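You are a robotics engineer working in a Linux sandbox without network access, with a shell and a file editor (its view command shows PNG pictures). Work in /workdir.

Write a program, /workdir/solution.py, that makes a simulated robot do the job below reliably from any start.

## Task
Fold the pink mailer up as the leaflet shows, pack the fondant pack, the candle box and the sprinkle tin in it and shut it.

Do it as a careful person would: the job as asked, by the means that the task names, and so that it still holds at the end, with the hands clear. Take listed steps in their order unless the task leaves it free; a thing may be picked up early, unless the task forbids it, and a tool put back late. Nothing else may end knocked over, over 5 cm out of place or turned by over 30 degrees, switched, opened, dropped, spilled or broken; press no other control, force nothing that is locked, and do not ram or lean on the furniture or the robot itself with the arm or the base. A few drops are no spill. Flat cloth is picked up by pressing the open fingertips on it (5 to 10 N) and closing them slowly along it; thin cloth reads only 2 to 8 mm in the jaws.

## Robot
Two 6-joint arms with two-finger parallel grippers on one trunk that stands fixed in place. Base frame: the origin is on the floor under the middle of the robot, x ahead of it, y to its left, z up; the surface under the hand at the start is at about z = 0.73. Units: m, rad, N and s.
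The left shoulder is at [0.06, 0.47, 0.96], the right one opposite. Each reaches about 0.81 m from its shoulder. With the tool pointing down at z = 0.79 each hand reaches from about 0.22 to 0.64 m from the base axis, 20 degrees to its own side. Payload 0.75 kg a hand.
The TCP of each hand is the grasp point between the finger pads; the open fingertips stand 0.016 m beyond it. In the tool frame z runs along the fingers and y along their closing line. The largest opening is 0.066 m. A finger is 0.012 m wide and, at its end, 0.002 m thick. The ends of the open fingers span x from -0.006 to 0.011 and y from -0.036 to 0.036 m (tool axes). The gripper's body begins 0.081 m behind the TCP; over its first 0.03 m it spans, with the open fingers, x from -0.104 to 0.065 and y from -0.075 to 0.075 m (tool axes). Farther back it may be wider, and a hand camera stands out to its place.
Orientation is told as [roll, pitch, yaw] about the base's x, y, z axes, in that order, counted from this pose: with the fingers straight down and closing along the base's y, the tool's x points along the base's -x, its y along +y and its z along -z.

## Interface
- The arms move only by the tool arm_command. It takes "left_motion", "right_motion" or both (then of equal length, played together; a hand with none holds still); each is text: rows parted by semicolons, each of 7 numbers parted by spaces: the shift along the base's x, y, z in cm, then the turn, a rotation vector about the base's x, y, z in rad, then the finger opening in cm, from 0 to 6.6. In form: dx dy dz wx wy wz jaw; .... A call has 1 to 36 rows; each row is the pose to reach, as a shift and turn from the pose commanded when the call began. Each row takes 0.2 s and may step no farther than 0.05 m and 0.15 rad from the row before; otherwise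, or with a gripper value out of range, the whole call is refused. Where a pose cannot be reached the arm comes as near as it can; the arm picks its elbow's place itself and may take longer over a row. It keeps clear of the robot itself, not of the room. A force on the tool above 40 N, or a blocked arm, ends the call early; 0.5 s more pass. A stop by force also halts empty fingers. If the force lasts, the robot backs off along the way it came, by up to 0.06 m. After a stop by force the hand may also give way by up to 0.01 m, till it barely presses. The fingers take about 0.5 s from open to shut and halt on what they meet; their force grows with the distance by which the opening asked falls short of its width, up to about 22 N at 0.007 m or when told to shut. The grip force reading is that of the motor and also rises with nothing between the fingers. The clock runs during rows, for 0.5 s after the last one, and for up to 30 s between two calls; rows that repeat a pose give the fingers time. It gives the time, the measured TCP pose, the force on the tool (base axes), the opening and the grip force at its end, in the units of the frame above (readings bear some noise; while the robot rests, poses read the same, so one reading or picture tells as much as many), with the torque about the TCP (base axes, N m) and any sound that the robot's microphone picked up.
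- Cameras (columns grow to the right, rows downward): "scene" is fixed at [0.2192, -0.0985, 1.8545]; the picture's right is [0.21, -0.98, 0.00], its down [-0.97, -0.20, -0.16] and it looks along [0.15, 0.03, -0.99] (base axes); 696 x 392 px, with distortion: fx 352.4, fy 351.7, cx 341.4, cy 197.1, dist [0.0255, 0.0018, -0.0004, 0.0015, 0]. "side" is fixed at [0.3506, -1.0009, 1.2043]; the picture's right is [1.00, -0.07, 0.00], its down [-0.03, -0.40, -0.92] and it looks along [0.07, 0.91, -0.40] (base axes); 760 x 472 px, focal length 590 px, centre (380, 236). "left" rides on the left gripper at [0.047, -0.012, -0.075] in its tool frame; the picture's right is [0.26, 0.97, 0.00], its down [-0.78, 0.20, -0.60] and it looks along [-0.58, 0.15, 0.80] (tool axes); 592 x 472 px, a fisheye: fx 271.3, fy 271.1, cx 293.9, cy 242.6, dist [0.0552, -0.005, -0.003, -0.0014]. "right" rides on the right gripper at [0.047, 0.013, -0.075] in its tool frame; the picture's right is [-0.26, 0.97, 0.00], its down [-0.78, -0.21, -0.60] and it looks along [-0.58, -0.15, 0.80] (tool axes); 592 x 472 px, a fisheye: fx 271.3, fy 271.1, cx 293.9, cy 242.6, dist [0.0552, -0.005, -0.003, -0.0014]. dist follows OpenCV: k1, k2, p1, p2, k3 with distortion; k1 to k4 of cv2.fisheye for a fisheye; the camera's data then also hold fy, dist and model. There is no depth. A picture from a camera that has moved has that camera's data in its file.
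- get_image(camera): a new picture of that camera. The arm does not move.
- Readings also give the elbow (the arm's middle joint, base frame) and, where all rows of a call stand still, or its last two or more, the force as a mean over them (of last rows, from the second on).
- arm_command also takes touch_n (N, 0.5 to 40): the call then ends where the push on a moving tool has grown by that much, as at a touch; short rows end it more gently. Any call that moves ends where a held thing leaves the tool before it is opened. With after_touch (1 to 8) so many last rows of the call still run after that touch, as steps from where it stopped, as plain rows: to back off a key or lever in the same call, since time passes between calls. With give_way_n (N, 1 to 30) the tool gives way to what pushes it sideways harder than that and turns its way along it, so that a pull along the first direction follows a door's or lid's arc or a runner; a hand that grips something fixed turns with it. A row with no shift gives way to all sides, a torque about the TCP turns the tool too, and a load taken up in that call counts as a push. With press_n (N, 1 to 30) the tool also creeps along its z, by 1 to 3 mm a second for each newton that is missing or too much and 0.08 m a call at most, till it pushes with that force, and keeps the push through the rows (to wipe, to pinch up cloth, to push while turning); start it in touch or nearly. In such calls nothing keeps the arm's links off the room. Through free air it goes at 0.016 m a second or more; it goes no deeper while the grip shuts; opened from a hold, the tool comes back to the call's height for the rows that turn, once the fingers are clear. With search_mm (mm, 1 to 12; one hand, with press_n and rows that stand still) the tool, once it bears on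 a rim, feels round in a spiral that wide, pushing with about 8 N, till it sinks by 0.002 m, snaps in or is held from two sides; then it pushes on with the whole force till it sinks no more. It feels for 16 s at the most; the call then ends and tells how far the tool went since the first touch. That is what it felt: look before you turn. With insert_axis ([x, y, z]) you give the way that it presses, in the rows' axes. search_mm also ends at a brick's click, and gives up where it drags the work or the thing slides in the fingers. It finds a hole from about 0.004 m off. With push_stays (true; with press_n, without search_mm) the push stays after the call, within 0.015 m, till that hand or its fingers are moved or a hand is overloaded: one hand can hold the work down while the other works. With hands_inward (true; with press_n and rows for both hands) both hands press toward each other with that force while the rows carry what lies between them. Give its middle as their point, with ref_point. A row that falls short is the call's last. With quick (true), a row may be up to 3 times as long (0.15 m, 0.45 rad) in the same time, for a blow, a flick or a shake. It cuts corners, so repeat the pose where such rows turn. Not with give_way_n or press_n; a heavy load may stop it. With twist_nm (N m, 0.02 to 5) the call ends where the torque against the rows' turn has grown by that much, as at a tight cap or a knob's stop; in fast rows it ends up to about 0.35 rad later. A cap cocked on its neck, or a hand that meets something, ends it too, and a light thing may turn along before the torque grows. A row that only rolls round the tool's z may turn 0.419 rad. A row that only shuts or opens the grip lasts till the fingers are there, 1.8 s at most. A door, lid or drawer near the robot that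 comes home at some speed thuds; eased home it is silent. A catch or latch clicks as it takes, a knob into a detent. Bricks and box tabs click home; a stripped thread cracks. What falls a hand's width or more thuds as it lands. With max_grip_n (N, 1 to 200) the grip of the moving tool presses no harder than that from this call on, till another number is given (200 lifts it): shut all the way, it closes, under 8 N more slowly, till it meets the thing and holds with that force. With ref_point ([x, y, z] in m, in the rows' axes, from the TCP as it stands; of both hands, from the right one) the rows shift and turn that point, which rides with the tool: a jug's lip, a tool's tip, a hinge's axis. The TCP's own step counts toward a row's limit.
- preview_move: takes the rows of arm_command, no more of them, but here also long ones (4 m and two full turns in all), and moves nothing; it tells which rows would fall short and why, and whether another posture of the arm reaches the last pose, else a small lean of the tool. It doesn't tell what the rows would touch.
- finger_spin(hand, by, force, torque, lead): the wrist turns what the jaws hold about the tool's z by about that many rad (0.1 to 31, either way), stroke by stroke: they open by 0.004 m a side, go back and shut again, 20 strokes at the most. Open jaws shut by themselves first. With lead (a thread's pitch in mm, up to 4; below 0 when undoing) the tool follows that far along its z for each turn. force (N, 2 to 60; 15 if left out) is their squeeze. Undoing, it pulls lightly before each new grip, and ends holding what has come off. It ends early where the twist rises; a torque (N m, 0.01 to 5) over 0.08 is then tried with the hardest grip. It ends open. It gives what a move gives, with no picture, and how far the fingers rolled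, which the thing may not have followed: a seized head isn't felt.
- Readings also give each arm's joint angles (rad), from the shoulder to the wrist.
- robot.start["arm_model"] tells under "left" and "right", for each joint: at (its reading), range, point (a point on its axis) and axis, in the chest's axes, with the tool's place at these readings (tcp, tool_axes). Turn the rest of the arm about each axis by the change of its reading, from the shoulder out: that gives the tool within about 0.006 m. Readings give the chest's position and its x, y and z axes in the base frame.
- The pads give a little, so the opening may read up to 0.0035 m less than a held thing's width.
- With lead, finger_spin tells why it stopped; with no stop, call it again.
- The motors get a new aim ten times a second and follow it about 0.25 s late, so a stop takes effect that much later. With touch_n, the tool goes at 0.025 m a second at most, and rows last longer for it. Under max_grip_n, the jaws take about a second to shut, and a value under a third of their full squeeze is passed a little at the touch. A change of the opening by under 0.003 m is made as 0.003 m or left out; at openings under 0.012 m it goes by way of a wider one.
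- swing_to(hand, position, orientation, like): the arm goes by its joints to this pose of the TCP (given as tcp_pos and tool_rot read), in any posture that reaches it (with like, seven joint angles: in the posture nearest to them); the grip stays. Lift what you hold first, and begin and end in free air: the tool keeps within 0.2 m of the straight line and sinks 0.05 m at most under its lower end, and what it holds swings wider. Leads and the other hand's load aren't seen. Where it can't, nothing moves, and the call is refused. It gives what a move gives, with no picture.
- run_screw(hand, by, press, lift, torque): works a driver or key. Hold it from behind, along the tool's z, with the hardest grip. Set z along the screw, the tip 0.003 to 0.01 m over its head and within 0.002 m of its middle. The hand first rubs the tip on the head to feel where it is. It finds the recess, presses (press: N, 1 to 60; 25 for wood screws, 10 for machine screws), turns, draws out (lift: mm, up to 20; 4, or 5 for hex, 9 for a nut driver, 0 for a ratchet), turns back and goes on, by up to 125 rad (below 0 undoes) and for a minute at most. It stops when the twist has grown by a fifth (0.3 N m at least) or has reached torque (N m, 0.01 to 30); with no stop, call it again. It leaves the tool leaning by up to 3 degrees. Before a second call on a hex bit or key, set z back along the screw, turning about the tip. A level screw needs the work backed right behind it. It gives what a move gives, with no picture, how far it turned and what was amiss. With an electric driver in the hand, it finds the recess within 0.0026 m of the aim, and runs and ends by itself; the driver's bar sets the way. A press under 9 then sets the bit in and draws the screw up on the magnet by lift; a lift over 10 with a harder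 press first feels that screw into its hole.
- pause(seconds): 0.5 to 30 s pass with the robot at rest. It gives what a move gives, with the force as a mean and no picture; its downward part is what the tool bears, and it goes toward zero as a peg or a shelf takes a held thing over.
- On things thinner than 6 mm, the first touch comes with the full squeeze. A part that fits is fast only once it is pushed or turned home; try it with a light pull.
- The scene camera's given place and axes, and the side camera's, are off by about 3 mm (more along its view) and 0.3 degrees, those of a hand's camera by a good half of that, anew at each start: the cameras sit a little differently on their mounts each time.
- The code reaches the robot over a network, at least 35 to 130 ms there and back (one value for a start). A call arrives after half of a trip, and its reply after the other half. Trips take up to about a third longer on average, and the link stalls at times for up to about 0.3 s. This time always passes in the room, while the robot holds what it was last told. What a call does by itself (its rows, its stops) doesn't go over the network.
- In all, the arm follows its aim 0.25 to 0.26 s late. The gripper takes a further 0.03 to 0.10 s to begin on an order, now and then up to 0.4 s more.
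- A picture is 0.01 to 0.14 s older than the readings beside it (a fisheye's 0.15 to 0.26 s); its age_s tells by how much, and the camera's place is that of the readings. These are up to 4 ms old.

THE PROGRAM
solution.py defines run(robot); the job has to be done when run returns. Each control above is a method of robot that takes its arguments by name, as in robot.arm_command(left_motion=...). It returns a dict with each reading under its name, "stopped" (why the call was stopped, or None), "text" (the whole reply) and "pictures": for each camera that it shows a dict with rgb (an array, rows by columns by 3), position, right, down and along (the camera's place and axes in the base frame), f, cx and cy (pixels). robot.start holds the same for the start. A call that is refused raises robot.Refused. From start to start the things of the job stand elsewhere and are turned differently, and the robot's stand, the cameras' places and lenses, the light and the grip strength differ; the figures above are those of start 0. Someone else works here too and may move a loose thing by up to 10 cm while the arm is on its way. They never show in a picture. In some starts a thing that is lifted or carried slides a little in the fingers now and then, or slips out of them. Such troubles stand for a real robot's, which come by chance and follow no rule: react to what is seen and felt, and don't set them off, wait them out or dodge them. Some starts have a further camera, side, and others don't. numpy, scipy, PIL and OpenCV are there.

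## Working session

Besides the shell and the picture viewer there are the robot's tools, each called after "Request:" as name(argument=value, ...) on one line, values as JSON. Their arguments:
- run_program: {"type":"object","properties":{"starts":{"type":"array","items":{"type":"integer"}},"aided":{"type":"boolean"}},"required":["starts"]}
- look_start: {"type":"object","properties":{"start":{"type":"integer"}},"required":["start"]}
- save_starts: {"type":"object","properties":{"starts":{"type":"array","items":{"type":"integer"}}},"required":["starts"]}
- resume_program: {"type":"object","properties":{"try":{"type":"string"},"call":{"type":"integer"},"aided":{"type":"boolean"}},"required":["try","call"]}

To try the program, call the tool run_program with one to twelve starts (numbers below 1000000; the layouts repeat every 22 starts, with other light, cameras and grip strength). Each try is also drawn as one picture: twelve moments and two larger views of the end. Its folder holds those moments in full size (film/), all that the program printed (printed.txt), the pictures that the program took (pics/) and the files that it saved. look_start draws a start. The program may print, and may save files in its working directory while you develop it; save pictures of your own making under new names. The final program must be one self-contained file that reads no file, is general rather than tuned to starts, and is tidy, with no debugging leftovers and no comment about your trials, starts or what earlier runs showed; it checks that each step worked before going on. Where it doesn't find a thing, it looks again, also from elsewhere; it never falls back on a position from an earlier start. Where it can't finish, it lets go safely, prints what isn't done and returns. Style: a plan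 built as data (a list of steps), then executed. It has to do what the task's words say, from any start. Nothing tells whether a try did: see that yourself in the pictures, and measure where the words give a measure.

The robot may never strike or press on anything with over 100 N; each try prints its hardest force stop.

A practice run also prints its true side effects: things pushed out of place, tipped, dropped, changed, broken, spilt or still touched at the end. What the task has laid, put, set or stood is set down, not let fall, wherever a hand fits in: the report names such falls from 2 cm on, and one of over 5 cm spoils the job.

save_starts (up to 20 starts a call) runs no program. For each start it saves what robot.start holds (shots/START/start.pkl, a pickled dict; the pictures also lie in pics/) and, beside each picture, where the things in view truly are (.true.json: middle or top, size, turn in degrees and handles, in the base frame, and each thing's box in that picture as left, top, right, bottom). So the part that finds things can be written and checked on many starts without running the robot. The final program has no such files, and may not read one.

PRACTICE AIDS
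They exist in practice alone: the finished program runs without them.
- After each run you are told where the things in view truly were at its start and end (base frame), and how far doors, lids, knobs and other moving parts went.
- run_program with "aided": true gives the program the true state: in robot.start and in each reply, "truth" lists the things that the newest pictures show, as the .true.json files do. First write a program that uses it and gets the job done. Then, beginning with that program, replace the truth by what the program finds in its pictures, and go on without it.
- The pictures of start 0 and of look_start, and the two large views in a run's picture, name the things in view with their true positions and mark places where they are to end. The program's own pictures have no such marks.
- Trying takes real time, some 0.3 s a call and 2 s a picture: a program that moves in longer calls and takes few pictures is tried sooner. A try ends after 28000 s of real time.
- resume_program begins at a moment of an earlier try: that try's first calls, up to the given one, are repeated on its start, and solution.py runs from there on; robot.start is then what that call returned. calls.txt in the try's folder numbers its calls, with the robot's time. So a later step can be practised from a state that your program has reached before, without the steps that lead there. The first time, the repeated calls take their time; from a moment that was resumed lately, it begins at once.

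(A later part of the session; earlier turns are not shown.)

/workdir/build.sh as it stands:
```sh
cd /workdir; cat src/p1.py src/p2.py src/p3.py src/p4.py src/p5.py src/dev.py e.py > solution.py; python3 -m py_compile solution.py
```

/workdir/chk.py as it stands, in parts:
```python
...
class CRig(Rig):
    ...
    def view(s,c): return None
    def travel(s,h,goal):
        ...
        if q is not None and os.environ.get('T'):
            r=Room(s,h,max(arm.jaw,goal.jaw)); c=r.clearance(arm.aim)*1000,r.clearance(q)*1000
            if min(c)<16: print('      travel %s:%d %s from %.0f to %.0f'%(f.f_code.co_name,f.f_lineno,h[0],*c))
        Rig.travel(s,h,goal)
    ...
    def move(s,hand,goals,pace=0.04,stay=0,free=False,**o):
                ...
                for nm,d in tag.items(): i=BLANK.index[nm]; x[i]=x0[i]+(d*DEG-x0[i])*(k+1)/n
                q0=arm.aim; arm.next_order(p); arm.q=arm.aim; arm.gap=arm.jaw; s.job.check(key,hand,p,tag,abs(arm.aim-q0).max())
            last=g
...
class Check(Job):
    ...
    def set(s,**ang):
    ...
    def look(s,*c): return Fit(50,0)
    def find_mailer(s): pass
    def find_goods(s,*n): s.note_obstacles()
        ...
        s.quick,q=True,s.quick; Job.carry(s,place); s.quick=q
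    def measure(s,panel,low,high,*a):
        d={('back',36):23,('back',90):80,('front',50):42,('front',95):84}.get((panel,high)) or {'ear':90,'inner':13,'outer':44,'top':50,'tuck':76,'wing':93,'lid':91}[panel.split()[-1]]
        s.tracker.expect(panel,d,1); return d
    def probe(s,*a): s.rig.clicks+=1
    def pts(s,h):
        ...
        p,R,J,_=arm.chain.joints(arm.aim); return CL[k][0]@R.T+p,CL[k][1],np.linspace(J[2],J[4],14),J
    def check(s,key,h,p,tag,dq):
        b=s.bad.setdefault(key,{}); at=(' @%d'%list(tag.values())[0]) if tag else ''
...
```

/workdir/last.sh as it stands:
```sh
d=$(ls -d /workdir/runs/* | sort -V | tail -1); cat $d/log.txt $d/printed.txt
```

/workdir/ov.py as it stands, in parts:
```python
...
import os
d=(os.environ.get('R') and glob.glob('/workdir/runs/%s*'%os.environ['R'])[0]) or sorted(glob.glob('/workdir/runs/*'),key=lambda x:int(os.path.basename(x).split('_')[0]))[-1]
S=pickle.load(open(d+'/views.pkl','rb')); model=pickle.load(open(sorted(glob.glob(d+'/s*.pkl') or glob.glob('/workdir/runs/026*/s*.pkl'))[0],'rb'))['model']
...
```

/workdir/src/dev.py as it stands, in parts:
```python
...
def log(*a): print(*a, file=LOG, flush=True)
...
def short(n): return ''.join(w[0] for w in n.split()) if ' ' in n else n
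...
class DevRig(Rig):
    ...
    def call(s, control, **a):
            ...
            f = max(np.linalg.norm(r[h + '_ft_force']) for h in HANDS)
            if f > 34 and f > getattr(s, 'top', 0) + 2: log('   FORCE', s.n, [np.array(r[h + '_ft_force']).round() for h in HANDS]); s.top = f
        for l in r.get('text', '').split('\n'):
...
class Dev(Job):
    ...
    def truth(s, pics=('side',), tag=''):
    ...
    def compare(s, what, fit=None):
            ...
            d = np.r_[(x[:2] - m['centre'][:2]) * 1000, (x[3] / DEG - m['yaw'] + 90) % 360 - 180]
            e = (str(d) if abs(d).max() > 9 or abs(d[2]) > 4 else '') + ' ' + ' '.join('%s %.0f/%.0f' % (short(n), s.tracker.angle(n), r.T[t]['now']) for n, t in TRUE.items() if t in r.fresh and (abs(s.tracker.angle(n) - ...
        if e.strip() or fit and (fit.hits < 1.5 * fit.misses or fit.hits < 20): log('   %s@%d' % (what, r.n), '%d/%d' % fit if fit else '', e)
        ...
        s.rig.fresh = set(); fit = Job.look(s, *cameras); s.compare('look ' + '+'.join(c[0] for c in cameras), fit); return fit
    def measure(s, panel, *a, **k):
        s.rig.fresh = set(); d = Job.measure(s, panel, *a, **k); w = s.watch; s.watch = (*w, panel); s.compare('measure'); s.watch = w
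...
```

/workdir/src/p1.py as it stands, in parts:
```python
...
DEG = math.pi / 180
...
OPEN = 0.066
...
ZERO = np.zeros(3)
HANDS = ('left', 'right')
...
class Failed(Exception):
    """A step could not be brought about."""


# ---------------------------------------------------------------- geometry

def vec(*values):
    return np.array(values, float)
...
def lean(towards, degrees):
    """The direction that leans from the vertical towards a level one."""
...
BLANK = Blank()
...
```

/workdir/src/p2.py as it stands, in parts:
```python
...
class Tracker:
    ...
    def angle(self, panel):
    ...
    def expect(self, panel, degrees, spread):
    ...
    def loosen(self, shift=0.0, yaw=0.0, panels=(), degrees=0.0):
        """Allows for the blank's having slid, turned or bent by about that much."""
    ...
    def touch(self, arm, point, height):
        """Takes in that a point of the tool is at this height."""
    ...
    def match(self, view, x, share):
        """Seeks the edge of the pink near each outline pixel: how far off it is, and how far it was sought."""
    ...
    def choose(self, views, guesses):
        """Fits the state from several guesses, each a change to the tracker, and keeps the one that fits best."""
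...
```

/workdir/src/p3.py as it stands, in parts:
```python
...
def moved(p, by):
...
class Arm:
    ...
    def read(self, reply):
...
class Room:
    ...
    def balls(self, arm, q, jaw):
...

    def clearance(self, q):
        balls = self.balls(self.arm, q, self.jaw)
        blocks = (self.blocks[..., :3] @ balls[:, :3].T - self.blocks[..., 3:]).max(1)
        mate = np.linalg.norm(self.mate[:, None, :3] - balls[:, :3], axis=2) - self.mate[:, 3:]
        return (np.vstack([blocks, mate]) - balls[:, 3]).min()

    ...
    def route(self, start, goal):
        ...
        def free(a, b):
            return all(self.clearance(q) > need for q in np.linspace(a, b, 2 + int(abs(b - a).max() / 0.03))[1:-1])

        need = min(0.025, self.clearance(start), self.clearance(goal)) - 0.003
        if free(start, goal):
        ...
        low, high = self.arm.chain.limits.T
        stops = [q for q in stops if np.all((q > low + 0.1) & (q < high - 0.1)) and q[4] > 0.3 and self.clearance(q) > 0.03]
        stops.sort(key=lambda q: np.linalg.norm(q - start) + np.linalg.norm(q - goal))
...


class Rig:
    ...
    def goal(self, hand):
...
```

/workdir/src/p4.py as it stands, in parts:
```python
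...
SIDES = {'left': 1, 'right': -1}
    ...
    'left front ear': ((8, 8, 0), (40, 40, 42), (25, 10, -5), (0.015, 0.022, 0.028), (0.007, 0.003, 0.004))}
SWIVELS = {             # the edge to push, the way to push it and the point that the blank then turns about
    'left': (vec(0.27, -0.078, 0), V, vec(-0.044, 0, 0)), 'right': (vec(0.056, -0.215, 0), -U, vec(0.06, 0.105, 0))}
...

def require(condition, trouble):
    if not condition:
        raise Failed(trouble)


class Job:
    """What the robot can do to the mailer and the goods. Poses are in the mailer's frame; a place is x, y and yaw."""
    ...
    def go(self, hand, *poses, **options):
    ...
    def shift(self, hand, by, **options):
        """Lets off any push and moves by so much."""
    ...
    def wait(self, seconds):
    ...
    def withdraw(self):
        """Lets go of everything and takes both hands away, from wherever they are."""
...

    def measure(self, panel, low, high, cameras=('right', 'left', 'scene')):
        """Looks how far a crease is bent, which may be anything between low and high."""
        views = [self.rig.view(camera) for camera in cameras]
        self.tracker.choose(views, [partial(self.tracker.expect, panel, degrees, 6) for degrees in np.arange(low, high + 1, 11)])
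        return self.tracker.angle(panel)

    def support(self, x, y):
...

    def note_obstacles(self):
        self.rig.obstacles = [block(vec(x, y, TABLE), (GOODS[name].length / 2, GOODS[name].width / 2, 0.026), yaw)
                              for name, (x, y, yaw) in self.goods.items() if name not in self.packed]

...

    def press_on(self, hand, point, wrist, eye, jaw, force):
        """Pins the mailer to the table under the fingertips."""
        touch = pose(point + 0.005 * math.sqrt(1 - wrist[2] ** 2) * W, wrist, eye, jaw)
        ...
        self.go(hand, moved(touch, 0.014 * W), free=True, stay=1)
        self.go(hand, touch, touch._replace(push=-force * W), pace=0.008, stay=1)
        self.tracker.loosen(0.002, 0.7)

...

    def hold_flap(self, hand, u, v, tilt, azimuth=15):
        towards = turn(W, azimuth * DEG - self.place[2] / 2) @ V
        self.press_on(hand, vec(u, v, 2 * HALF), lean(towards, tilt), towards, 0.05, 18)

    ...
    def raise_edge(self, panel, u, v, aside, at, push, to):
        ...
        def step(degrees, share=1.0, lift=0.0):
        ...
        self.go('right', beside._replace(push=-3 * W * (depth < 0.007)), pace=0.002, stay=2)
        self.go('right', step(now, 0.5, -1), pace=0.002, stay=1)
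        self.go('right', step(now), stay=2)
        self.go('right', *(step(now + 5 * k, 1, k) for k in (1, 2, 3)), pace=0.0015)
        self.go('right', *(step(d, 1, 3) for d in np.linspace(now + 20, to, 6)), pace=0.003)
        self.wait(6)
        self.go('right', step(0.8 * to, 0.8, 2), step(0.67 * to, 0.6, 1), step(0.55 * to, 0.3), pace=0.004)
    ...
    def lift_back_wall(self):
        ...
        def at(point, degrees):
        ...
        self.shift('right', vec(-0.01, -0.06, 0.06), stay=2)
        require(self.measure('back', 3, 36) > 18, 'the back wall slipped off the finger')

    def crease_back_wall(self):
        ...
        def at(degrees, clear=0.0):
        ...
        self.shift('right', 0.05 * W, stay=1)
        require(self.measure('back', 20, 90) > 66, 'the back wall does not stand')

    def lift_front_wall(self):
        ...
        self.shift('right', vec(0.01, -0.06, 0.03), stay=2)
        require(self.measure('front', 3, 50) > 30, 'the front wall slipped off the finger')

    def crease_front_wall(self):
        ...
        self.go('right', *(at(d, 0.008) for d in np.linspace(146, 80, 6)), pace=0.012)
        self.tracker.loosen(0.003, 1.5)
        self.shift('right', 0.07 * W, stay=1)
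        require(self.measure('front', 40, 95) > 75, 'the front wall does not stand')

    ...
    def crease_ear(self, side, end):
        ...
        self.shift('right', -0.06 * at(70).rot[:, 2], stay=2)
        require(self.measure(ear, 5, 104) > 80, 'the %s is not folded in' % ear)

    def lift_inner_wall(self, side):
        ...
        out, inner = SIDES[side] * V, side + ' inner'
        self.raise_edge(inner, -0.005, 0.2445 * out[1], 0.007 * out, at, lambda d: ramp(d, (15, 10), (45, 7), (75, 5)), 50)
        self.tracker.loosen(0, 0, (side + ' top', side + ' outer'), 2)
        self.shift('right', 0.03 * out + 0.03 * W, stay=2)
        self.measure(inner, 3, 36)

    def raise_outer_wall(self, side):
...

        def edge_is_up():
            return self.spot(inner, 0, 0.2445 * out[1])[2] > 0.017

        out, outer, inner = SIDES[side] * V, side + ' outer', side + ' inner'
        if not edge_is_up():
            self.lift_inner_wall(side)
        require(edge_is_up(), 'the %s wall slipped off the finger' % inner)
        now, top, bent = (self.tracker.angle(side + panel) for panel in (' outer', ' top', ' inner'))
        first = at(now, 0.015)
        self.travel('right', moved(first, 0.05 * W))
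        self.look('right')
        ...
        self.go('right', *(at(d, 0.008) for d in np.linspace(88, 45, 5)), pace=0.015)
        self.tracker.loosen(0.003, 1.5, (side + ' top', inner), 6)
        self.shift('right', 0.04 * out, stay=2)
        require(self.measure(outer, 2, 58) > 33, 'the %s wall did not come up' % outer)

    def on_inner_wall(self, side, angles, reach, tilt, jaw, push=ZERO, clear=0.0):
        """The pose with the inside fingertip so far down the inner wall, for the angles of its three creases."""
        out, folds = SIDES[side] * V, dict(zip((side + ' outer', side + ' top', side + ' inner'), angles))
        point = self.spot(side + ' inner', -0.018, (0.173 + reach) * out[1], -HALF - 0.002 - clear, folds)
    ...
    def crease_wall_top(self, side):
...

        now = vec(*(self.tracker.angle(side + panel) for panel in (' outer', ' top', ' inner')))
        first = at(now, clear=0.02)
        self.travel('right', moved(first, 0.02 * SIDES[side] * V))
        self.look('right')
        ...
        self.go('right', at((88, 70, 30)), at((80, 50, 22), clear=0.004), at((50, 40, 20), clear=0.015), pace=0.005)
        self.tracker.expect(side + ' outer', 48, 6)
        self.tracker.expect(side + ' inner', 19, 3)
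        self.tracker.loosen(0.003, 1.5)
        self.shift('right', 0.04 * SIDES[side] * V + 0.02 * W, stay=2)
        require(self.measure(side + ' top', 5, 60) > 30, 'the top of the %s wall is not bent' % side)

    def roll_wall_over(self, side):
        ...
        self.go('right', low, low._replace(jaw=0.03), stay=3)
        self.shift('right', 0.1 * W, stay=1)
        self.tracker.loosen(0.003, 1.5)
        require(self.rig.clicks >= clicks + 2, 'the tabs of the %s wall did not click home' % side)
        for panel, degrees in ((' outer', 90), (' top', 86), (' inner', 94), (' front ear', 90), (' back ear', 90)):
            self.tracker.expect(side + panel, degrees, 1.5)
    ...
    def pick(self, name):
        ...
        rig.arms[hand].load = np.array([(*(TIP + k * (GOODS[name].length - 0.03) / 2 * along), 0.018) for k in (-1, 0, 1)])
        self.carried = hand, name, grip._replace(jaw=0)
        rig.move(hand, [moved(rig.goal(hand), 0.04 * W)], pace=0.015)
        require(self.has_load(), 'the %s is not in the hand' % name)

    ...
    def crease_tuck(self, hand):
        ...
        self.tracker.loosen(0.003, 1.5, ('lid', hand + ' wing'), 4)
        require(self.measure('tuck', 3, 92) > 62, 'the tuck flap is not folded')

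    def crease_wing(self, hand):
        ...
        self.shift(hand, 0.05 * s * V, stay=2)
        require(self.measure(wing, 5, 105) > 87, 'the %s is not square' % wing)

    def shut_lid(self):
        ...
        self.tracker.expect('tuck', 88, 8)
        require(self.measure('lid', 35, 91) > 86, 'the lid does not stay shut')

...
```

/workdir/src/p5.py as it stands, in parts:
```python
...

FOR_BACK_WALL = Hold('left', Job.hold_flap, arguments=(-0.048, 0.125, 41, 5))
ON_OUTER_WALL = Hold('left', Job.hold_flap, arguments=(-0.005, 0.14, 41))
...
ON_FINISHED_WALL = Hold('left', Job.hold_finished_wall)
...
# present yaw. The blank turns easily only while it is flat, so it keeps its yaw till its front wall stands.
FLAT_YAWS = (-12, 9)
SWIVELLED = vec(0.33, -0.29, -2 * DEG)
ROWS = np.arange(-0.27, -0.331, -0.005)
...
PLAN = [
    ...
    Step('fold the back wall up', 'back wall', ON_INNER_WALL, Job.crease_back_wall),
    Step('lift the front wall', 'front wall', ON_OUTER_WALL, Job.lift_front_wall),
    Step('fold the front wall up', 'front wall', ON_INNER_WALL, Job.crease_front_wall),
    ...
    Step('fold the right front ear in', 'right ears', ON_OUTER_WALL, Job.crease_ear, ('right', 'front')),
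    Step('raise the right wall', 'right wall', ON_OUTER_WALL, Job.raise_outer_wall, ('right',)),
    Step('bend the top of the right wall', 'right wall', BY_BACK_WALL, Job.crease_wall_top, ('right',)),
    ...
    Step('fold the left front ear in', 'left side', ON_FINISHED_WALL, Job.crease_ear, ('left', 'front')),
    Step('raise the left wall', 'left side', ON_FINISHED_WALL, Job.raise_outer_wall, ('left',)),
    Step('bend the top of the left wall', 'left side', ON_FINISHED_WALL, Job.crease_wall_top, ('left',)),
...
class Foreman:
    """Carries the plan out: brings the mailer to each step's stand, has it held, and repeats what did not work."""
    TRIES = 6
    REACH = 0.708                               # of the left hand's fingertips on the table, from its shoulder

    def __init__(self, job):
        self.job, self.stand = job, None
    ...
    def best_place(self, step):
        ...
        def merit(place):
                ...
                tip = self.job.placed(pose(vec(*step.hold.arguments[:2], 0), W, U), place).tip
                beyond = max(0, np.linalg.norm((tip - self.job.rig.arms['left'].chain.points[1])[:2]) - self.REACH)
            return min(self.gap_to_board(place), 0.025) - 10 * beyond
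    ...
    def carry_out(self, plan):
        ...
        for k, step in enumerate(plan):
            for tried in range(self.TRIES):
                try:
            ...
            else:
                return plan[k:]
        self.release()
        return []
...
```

```bash
cd /workdir && python3 - <<'EOF'
s=open('src/p3.py').read()
s=s.replace("""    def clearance(self, q):
        balls""","""    def clearances(self, q):
        \"\"\"From each block, and from the other arm.\"\"\"
        balls""")
s=s.replace("        return (np.vstack([blocks, mate]) - balls[:, 3]).min()","        return np.r_[(blocks - balls[:, 3]).min(1), (mate - balls[:, 3]).min()]")
s=s.replace("all(self.clearance(q) > need for q in","all(np.all(self.clearances(q) > need) for q in")
s=s.replace("need = min(0.025, self.clearance(start), self.clearance(goal)) - 0.003","need = np.minimum(self.clearances(start), self.clearances(goal)).clip(max=0.025) - 0.003")
s=s.replace("q[4] > 0.3 and self.clearance(q) > 0.03]","q[4] > 0.3]\n        stops = [q for q in stops if self.clearances(q).min() > 0.03]")
open('src/p3.py','w').write(s)

s=open('src/p1.py').read()
s=s.replace('''    """A step could not be brought about."""
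''','''    """A step could not be brought about."""


class Missed(Failed):
    """A step's motions went as planned and left the hand free, but the card is not as it should be."""
''')
open('src/p1.py','w').write(s)

s=open('src/p4.py').read()
s=s.replace("""def require(condition, trouble):
    if not condition:
        raise Failed(trouble)""","""def require(condition, trouble, kind=Failed):
    if not condition:
        raise kind(trouble)""")
s=s.replace("""SWIVELS = {""","""WALL_STATES = [         # the angles of a side wall's three creases, from flat to rolled over
    (0, 0, 15), (15, 0, 15), (30, 0, 15), (44, 0, 17), (32, 25, 18), (46, 25, 18), (48, 50, 21), (55, 55, 45), (60, 55, 65),
    (75, 60, 85), (90, 70, 108), (90, 84, 96)]
SWIVELS = {""")
s=s.replace('''    def measure(self, panel, low, high, cameras=('right', 'left', 'scene')):
        """Looks how far a crease is bent, which may be anything between low and high."""
        views = [self.rig.view(camera) for camera in cameras]
        self.tracker.choose(views, [partial(self.tracker.expect, panel, degrees, 6) for degrees in np.arange(low, high + 1, 11)])
        return self.tracker.angle(panel)
''','''    def measure(self, panels, states):
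        """Looks how far creases are bent, which may be about as in any of the states."""
        def assume(state):
            for panel, degrees in zip(panels, state):
                self.tracker.expect(panel, degrees, 6)

        self.tracker.choose([self.rig.view(camera) for camera in (*HANDS, 'scene')], [partial(assume, state) for state in states])

    def check(self, panel, low, high, enough):
        """Measures a crease, which may be bent by anything from low to high, and sees that it is bent enough."""
        self.measure([panel], np.arange(low, high + 1, 11)[:, None])
        require(self.tracker.angle(panel) > enough, 'the %s crease is at only %.0f degrees' % (panel, self.tracker.angle(panel)), Missed)

    def wall(self, side):
        return vec(*(self.tracker.angle(side + panel) for panel in WALL))

    def measure_wall(self, side):
        self.measure([side + panel for panel in WALL], WALL_STATES)
        return self.wall(side)
''')
s=s.replace("WALL_STATES = [ ","WALL = (' outer', ' top', ' inner')\nWALL_STATES = [ ")
s=s.replace('''    def press_on(self, hand, point, wrist, eye, jaw, force):
        """Pins the mailer to the table under the fingertips."""''','''    def press_on(self, hand, point, wrist, eye, jaw, force, brace=ZERO):
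        """Pins the mailer to the table under the fingertips. brace is a level push against the other hand's to come."""''')
s=s.replace("touch._replace(push=-force * W), pace=0.008, stay=1)","touch._replace(push=-force * W), touch._replace(push=brace - force * W), pace=0.008)")
s=s.replace("def hold_flap(self, hand, u, v, tilt, azimuth=15):","def hold_flap(self, hand, u, v, tilt, azimuth=15, brace=0):")
s=s.replace("lean(towards, tilt), towards, 0.05, 18)","lean(towards, tilt), towards, 0.05, 17, brace * U)")
s=s.replace("""        self.go('right', step(now, 0.5, -1), pace=0.002, stay=1)
        self.go('right', step(now), stay=2)
        self.go('right', *(step(now + 5 * k, 1, k) for k in (1, 2, 3)), pace=0.0015)
        self.go('right', *(step(d, 1, 3) for d in np.linspace(now + 20, to, 6)), pace=0.003)
""","""        self.go('right', step(now, 0.5, -1), pace=0.002, stay=1)
        self.go('right', step(now, 1, -1), stay=2)
        self.go('right', *(step(d, 1, min(3, (d - now) / 4)) for d in np.arange(now + 4, to + 2, 4)), pace=0.0035)
""")
s=s.replace("require(self.measure('back', 3, 36) > 18, 'the back wall slipped off the finger')","self.check('back', 3, 36, 17)")
s=s.replace("require(self.measure('back', 20, 90) > 66, 'the back wall does not stand')","self.check('back', 20, 90, 66)")
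s=s.replace("require(self.measure('front', 3, 50) > 30, 'the front wall slipped off the finger')","self.check('front', 3, 50, 30)")
s=s.replace("require(self.measure('front', 40, 95) > 75, 'the front wall does not stand')","self.check('front', 40, 95, 75)")
s=s.replace("require(self.measure(ear, 5, 104) > 80, 'the %s is not folded in' % ear)","self.check(ear, 5, 104, 82)")
s=s.replace("require(self.measure('tuck', 3, 92) > 62, 'the tuck flap is not folded')","self.check('tuck', 3, 92, 62)")
s=s.replace("require(self.measure(wing, 5, 105) > 87, 'the %s is not square' % wing)","self.check(wing, 5, 105, 87)")
s=s.replace("require(self.measure('lid', 35, 91) > 86, 'the lid does not stay shut')","self.check('lid', 35, 91, 86)")
s=s.replace("""(75, 5)), 50)
        self.tracker.loosen(0, 0, (side + ' top', side + ' outer'), 2)
        self.shift('right', 0.03 * out + 0.03 * W, stay=2)
        self.measure(inner, 3, 36)
""","""(75, 5)), 55)
        self.tracker.loosen(0, 0, (side + ' top', side + ' outer'), 2)
        self.shift('right', 0.03 * out + 0.03 * W, stay=2)
        self.check(inner, 3, 36, 8)
""")
old=s[s.index("        def edge_is_up():"):s.index("        first = at(now, 0.015)\n        self.travel('right', moved(first, 0.05 * W))")]
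s=s.replace(old,"""        out, outer, inner = SIDES[side] * V, side + ' outer', side + ' inner'
        now, top, bent = self.wall(side)
""")
s=s.replace("""        self.tracker.loosen(0.003, 1.5, (side + ' top', inner), 6)
        self.shift('right', 0.04 * out, stay=2)
        require(self.measure(outer, 2, 58) > 33, 'the %s wall did not come up' % outer)""","""        self.tracker.loosen(0.003, 1.5)
        self.shift('right', 0.055 * out, stay=2)
        require(self.measure_wall(side)[0] > 33, 'the %s wall did not come up' % outer, Missed)""")
s=s.replace("""dict(zip((side + ' outer', side + ' top', side + ' inner'), angles))""","""{side + panel: degrees for panel, degrees in zip(WALL, angles)}""")
s=s.replace("""        now = vec(*(self.tracker.angle(side + panel) for panel in (' outer', ' top', ' inner')))
        first = at(now, clear=0.02)
        self.travel('right', moved(first, 0.02 * SIDES[side] * V))""","""        now = self.wall(side)
        first = at(now, clear=0.02)
        self.travel('right', moved(first, 0.06 * SIDES[side] * V))""")
s=s.replace("""        self.tracker.expect(side + ' outer', 48, 6)
        self.tracker.expect(side + ' inner', 19, 3)
        self.tracker.loosen(0.003, 1.5)
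        self.shift('right', 0.04 * SIDES[side] * V + 0.02 * W, stay=2)
        require(self.measure(side + ' top', 5, 60) > 30, 'the top of the %s wall is not bent' % side)""","""        self.tracker.loosen(0.003, 1.5)
        self.shift('right', 0.04 * SIDES[side] * V + 0.02 * W, stay=2)
        require(self.measure_wall(side)[1] > 30, 'the top of the %s wall is not bent' % side, Missed)""")
s=s.replace("""        now = vec(*(self.tracker.angle(side + panel) for panel in (' outer', ' top', ' inner')))
        first = at(now, 30, OPEN""","""        now = self.wall(side)
        first = at(now, 30, OPEN""")
s=s.replace("""        self.shift('right', 0.1 * W, stay=1)
        self.tracker.loosen(0.003, 1.5)
        require(self.rig.clicks >= clicks + 2, 'the tabs of the %s wall did not click home' % side)
""","""        self.go('right', moved(pinch, 0.09 * W)._replace(jaw=0.03), moved(pinch, 0.11 * W - 0.025 * U)._replace(jaw=0.03), stay=1)
        self.tracker.loosen(0.003, 1.5)
        if self.rig.clicks < clicks + 2:
            self.wait(3)
            self.measure_wall(side)
            raise Missed('the tabs of the %s wall did not click home' % side)
""")
s=s.replace("if name not in self.packed]","if name not in self.packed and name != held]").replace("    def note_obstacles(self):\n","    def note_obstacles(self, held=None):\n")
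s=s.replace("""        self.carried = hand, name, grip._replace(jaw=0)
        rig.move(hand, [moved(rig.goal(hand), 0.04 * W)], pace=0.015)""","""        self.carried = hand, name, grip._replace(jaw=0)
        self.note_obstacles(name)
        rig.move(hand, [moved(rig.goal(hand), 0.05 * W)], pace=0.015)""")
open('src/p4.py','w').write(s)

s=open('src/p5.py').read()
s=s.replace("arguments=(-0.048, 0.125, 41, 5))","arguments=(-0.042, 0.125, 41, 5, 5))\nFOR_FRONT_WALL = Hold('left', Job.hold_flap, arguments=(-0.005, 0.14, 41, 15, -6))")
s=s.replace("Step('lift the front wall', 'front wall', ON_OUTER_WALL","Step('lift the front wall', 'front wall', FOR_FRONT_WALL")
s=s.replace("FLAT_YAWS = (-12, 9)","FLAT_YAWS = (-12, 4)").replace("SWIVELLED = vec(0.33, -0.29, -2 * DEG)","SWIVELLED = vec(0.34, -0.29, -2 * DEG)")
s=s.replace("""    Step('raise the right wall'""","""    Step('lift the edge of the right wall', 'right wall', ON_OUTER_WALL, Job.lift_inner_wall, ('right',)),
    Step('raise the right wall'""").replace("""    Step('raise the left wall'""","""    Step('lift the edge of the left wall', 'left side', ON_FINISHED_WALL, Job.lift_inner_wall, ('left',)),
    Step('raise the left wall'""")
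s=s.replace("[:2]) - self.REACH)","[:2]) - self.REACH, self.NEAREST - tip[0])")
s=s.replace("from its shoulder\n","from its shoulder\n    NEAREST = 0.295                             # their least x, for the hand to clear the plate between the arms\n")
old=s[s.index("            for tried in range(self.TRIES):"):s.index("            else:\n                return plan[k:]")]
s=s.replace(old,"""            afresh = False
            for tried in range(1, self.TRIES + 1):
                try:
                    if afresh:
                        self.job.withdraw()
                        self.job.find_mailer()
                    self.do(step)
                    break
                except (Failed, self.job.rig.robot.Refused) as trouble:
                    print('%s: %s' % (step.name, trouble))
                    afresh = not isinstance(trouble, Missed) or tried % 3 == 0
""").replace("TRIES = 6","TRIES = 7")
open('src/p5.py','w').write(s)

s=open('src/dev.py').read()
old=s[s.index("    def measure(s, panel"):s.index("    def find_mailer(s)")]
s=s.replace(old,"""    def measure(s, panels, *a):
        s.rig.fresh = set(); Job.measure(s, panels, *a); w = s.watch; s.watch = (*w, *panels); s.compare('measure'); s.watch = w
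        if not s.rig.T: log('   measure', *('%s %.0f' % (short(p), s.tracker.angle(p)) for p in panels))
""")
s=s.replace("abs(s.tracker.angle(n) - r.T[t]['now']) > 6 and","abs(s.tracker.angle(n) - r.T[t]['now']) > (11 if n.endswith('ear') else 6) and")
s=s.replace("if f > 34 and","if f > 37 and").replace("abs(d).max() > 9 or","abs(d).max() > 11 or")
open('src/dev.py','w').write(s)

s=open('chk.py').read()
old=s[s.index("    def measure(s,panel"):s.index("    def probe(")]
s=s.replace(old,"""    def check_(s,panel,low,high,*a):
        d={('back',36):23,('back',90):80,('front',50):42,('front',95):84}.get((panel,high)) or {'ear':90,'inner':15,'tuck':76,'wing':93,'lid':91}[panel.split()[-1]]
        s.tracker.expect(panel,d,1)
    check=check_
    def measure_wall(s,side):
        for p,d in zip(WALL,(44,0,17) if sys._getframe(1).f_code.co_name.startswith('raise') else (48,50,21)): s.tracker.expect(side+p,d,1)
        return s.wall(side)
""").replace("s.job.check(key","s.job.inspect(key").replace("def check(s,key,h","def inspect(s,key,h").replace("c=r.clearance(arm.aim)*1000,r.clearance(q)*1000\n            if min(c)<16: print('      travel %s:%d %s from %.0f to %.0f'%(f.f_code.co_name,f.f_lineno,h[0],*c))",
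"c=r.clearances(arm.aim)*1000,r.clearances(q)*1000; N=BLANK.names+['table','plate','sl','sr','far']+['good']*len(s.obstacles)+['mate']\n            if min(map(min,c))<16: print('      travel %s:%d %s from %.0f %s to %.0f %s'%(f.f_code.co_name,f.f_lineno,h[0],c[0].min(),N[c[0].argmin()],c[1].min(),N[c[1].argmin()]))")
open('chk.py','w').write(s)
EOF
T=1 N=99 python3 c3.py q 0 16
```

```text
# 0 [ 0.3  -0.28 -5.  ] ['cand', 'fond', 'spri']
 > back wall [ 358. -270.   -5.] gap 37
      travel crease_back_wall:360 r from 56 sr to -45 far
 > front wall [ 395. -270.   -5.] gap 38
 > right ears [ 400. -270.   10.] gap 40
      travel crease_ear:411 r from 51 right wing to 16 right front ear
 > right wall [ 400. -270.   35.] gap 53
      travel hold_back_wall:224 l from 28 plate to 15 left wing
      travel crease_wall_top:467 r from 56 sr to 10 right inner
      travel crease_ear:411 r from 56 sr to 14 left back ear
 > left side [ 360. -210.  193.] gap 94
   crease_ear:413 r table 8 @152
   crease_ear:416 r table 8 @152
      travel crease_ear:411 r from 39 left wing to 16 left front ear
 > packing [ 335. -110.  280.] gap 50
      travel pack:617 l from 45 table to 13 front
 > lid [ 335. -175.  353.] gap 73
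# 16 [ 0.35 -0.34 -6.  ] ['cand', 'fond', 'spri']
 > back wall [ 330. -320.   -6.] gap 19
   press_on:201 l LIMIT1 5
   press_on:202 l LIMIT1 3
      travel crease_back_wall:360 r from 56 sr to -38 far
   release:89 l LIMIT1 3
 > front wall [ 386. -290.   -6.] gap 3
   press_on:201 l LIMIT1 5
   press_on:202 l LIMIT1 3
   release:89 l LIMIT1 3
   press_on:202 l spri/eye 10
 > right ears [ 376. -315.   22.] gap 16
   release:89 l spri/eye 10
   press_on:202 l LIMIT1 5
   crease_ear:411 r LIMIT1 6
      travel crease_ear:411 r from 51 right wing to 16 right front ear
 > right wall [ 385. -270.   34.] gap 29
   release:89 l LIMIT1 5
   press_on:201 l plate-rail 6
   press_on:202 l plate-rail 6
      travel hold_back_wall:224 l from 21 plate to 15 left wing
      travel crease_wall_top:467 r from 56 sr to 10 right inner
   release:89 l plate-rail 3
      travel bring_to_stand:107 l from 10 plate to 93 plate
      travel crease_ear:411 r from 56 sr to 14 left back ear
 > left side [ 360. -210.  193.] gap 54
   crease_ear:413 r table 8 @152
   crease_ear:416 r table 8 @152
      travel crease_ear:411 r from 39 left wing to 16 left front ear
 > packing [ 315. -145.  280.] gap 24
      travel pack:617 l from 46 table to 13 front
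   set_down:571 l LIMIT1 3
   set_down:572 l LIMIT1 2
   set_down:574 l LIMIT1 2
   set_down:576 l LIMIT1 4
 > lid [ 335. -185.  353.] gap 32
   crease_wing:659 l LIMIT1 4 @0
```

```bash
cd /workdir && sed -i "s/'right wall': lambda _: .*/'right wall': lambda _: [(0.4, y, 35) for y in ROWS[:6]],/" src/p5.py && python3 c3.py q 16 13 | grep -A3 'right wall' | cut -c1-80; cat > e.py <<'EOF'
STATE = None
def script(j):
    j.boss.most = 7
    log('undone', [s.name for s in j.boss.carry_out(PLAN)]); j.withdraw(); j.truth(('side', 'scene'))
EOF
sh build.sh; cat > sm.py <<'EOF'
"""compact summary of runs: sm.py PREFIX [first step [last]]"""
import sys,glob,re
lo=int(sys.argv[2]) if len(sys.argv)>2 else 0; hi=int(sys.argv[3]) if len(sys.argv)>3 else 99
for d in sorted(glob.glob('/workdir/runs/%s*'%sys.argv[1])):
    print('#',d.split('/')[-1]); k=0; out=[]
    for l in open(d+'/log.txt'):
        m=re.match(r'== s(\d+) t=(\d+) (\d+)?',l)
        if m:
            k=int(m[3]) if m[3] else k
            if lo<=k<=hi: out.append('\n%s s%s:'%(m[3] or 'end',m[1]))
        elif lo<=k<=hi: out.append(re.sub(r'\s+',' ',l).replace('TRUE@wait','W').replace('TRUE@probe','P').replace('TRUE','T').replace('measure','m').replace('array','').replace('.,',',').replace('. ',' ').replace('0.','.').strip()+';')
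    print(' '.join(out).strip())
EOF
```

```text
 > right wall [ 400. -280.   35.] gap 28
   release:89 l LIMIT1 5
   hold_back_wall:227 l LIMIT1 5
   hold_back_wall:228 l LIMIT1 5
--
 > right wall [ 400. -270.   35.] gap 57
 > left side [ 360. -210.  193.] gap 70
   crease_ear:413 r table 8 @152
   crease_ear:416 r table 8 @152
```

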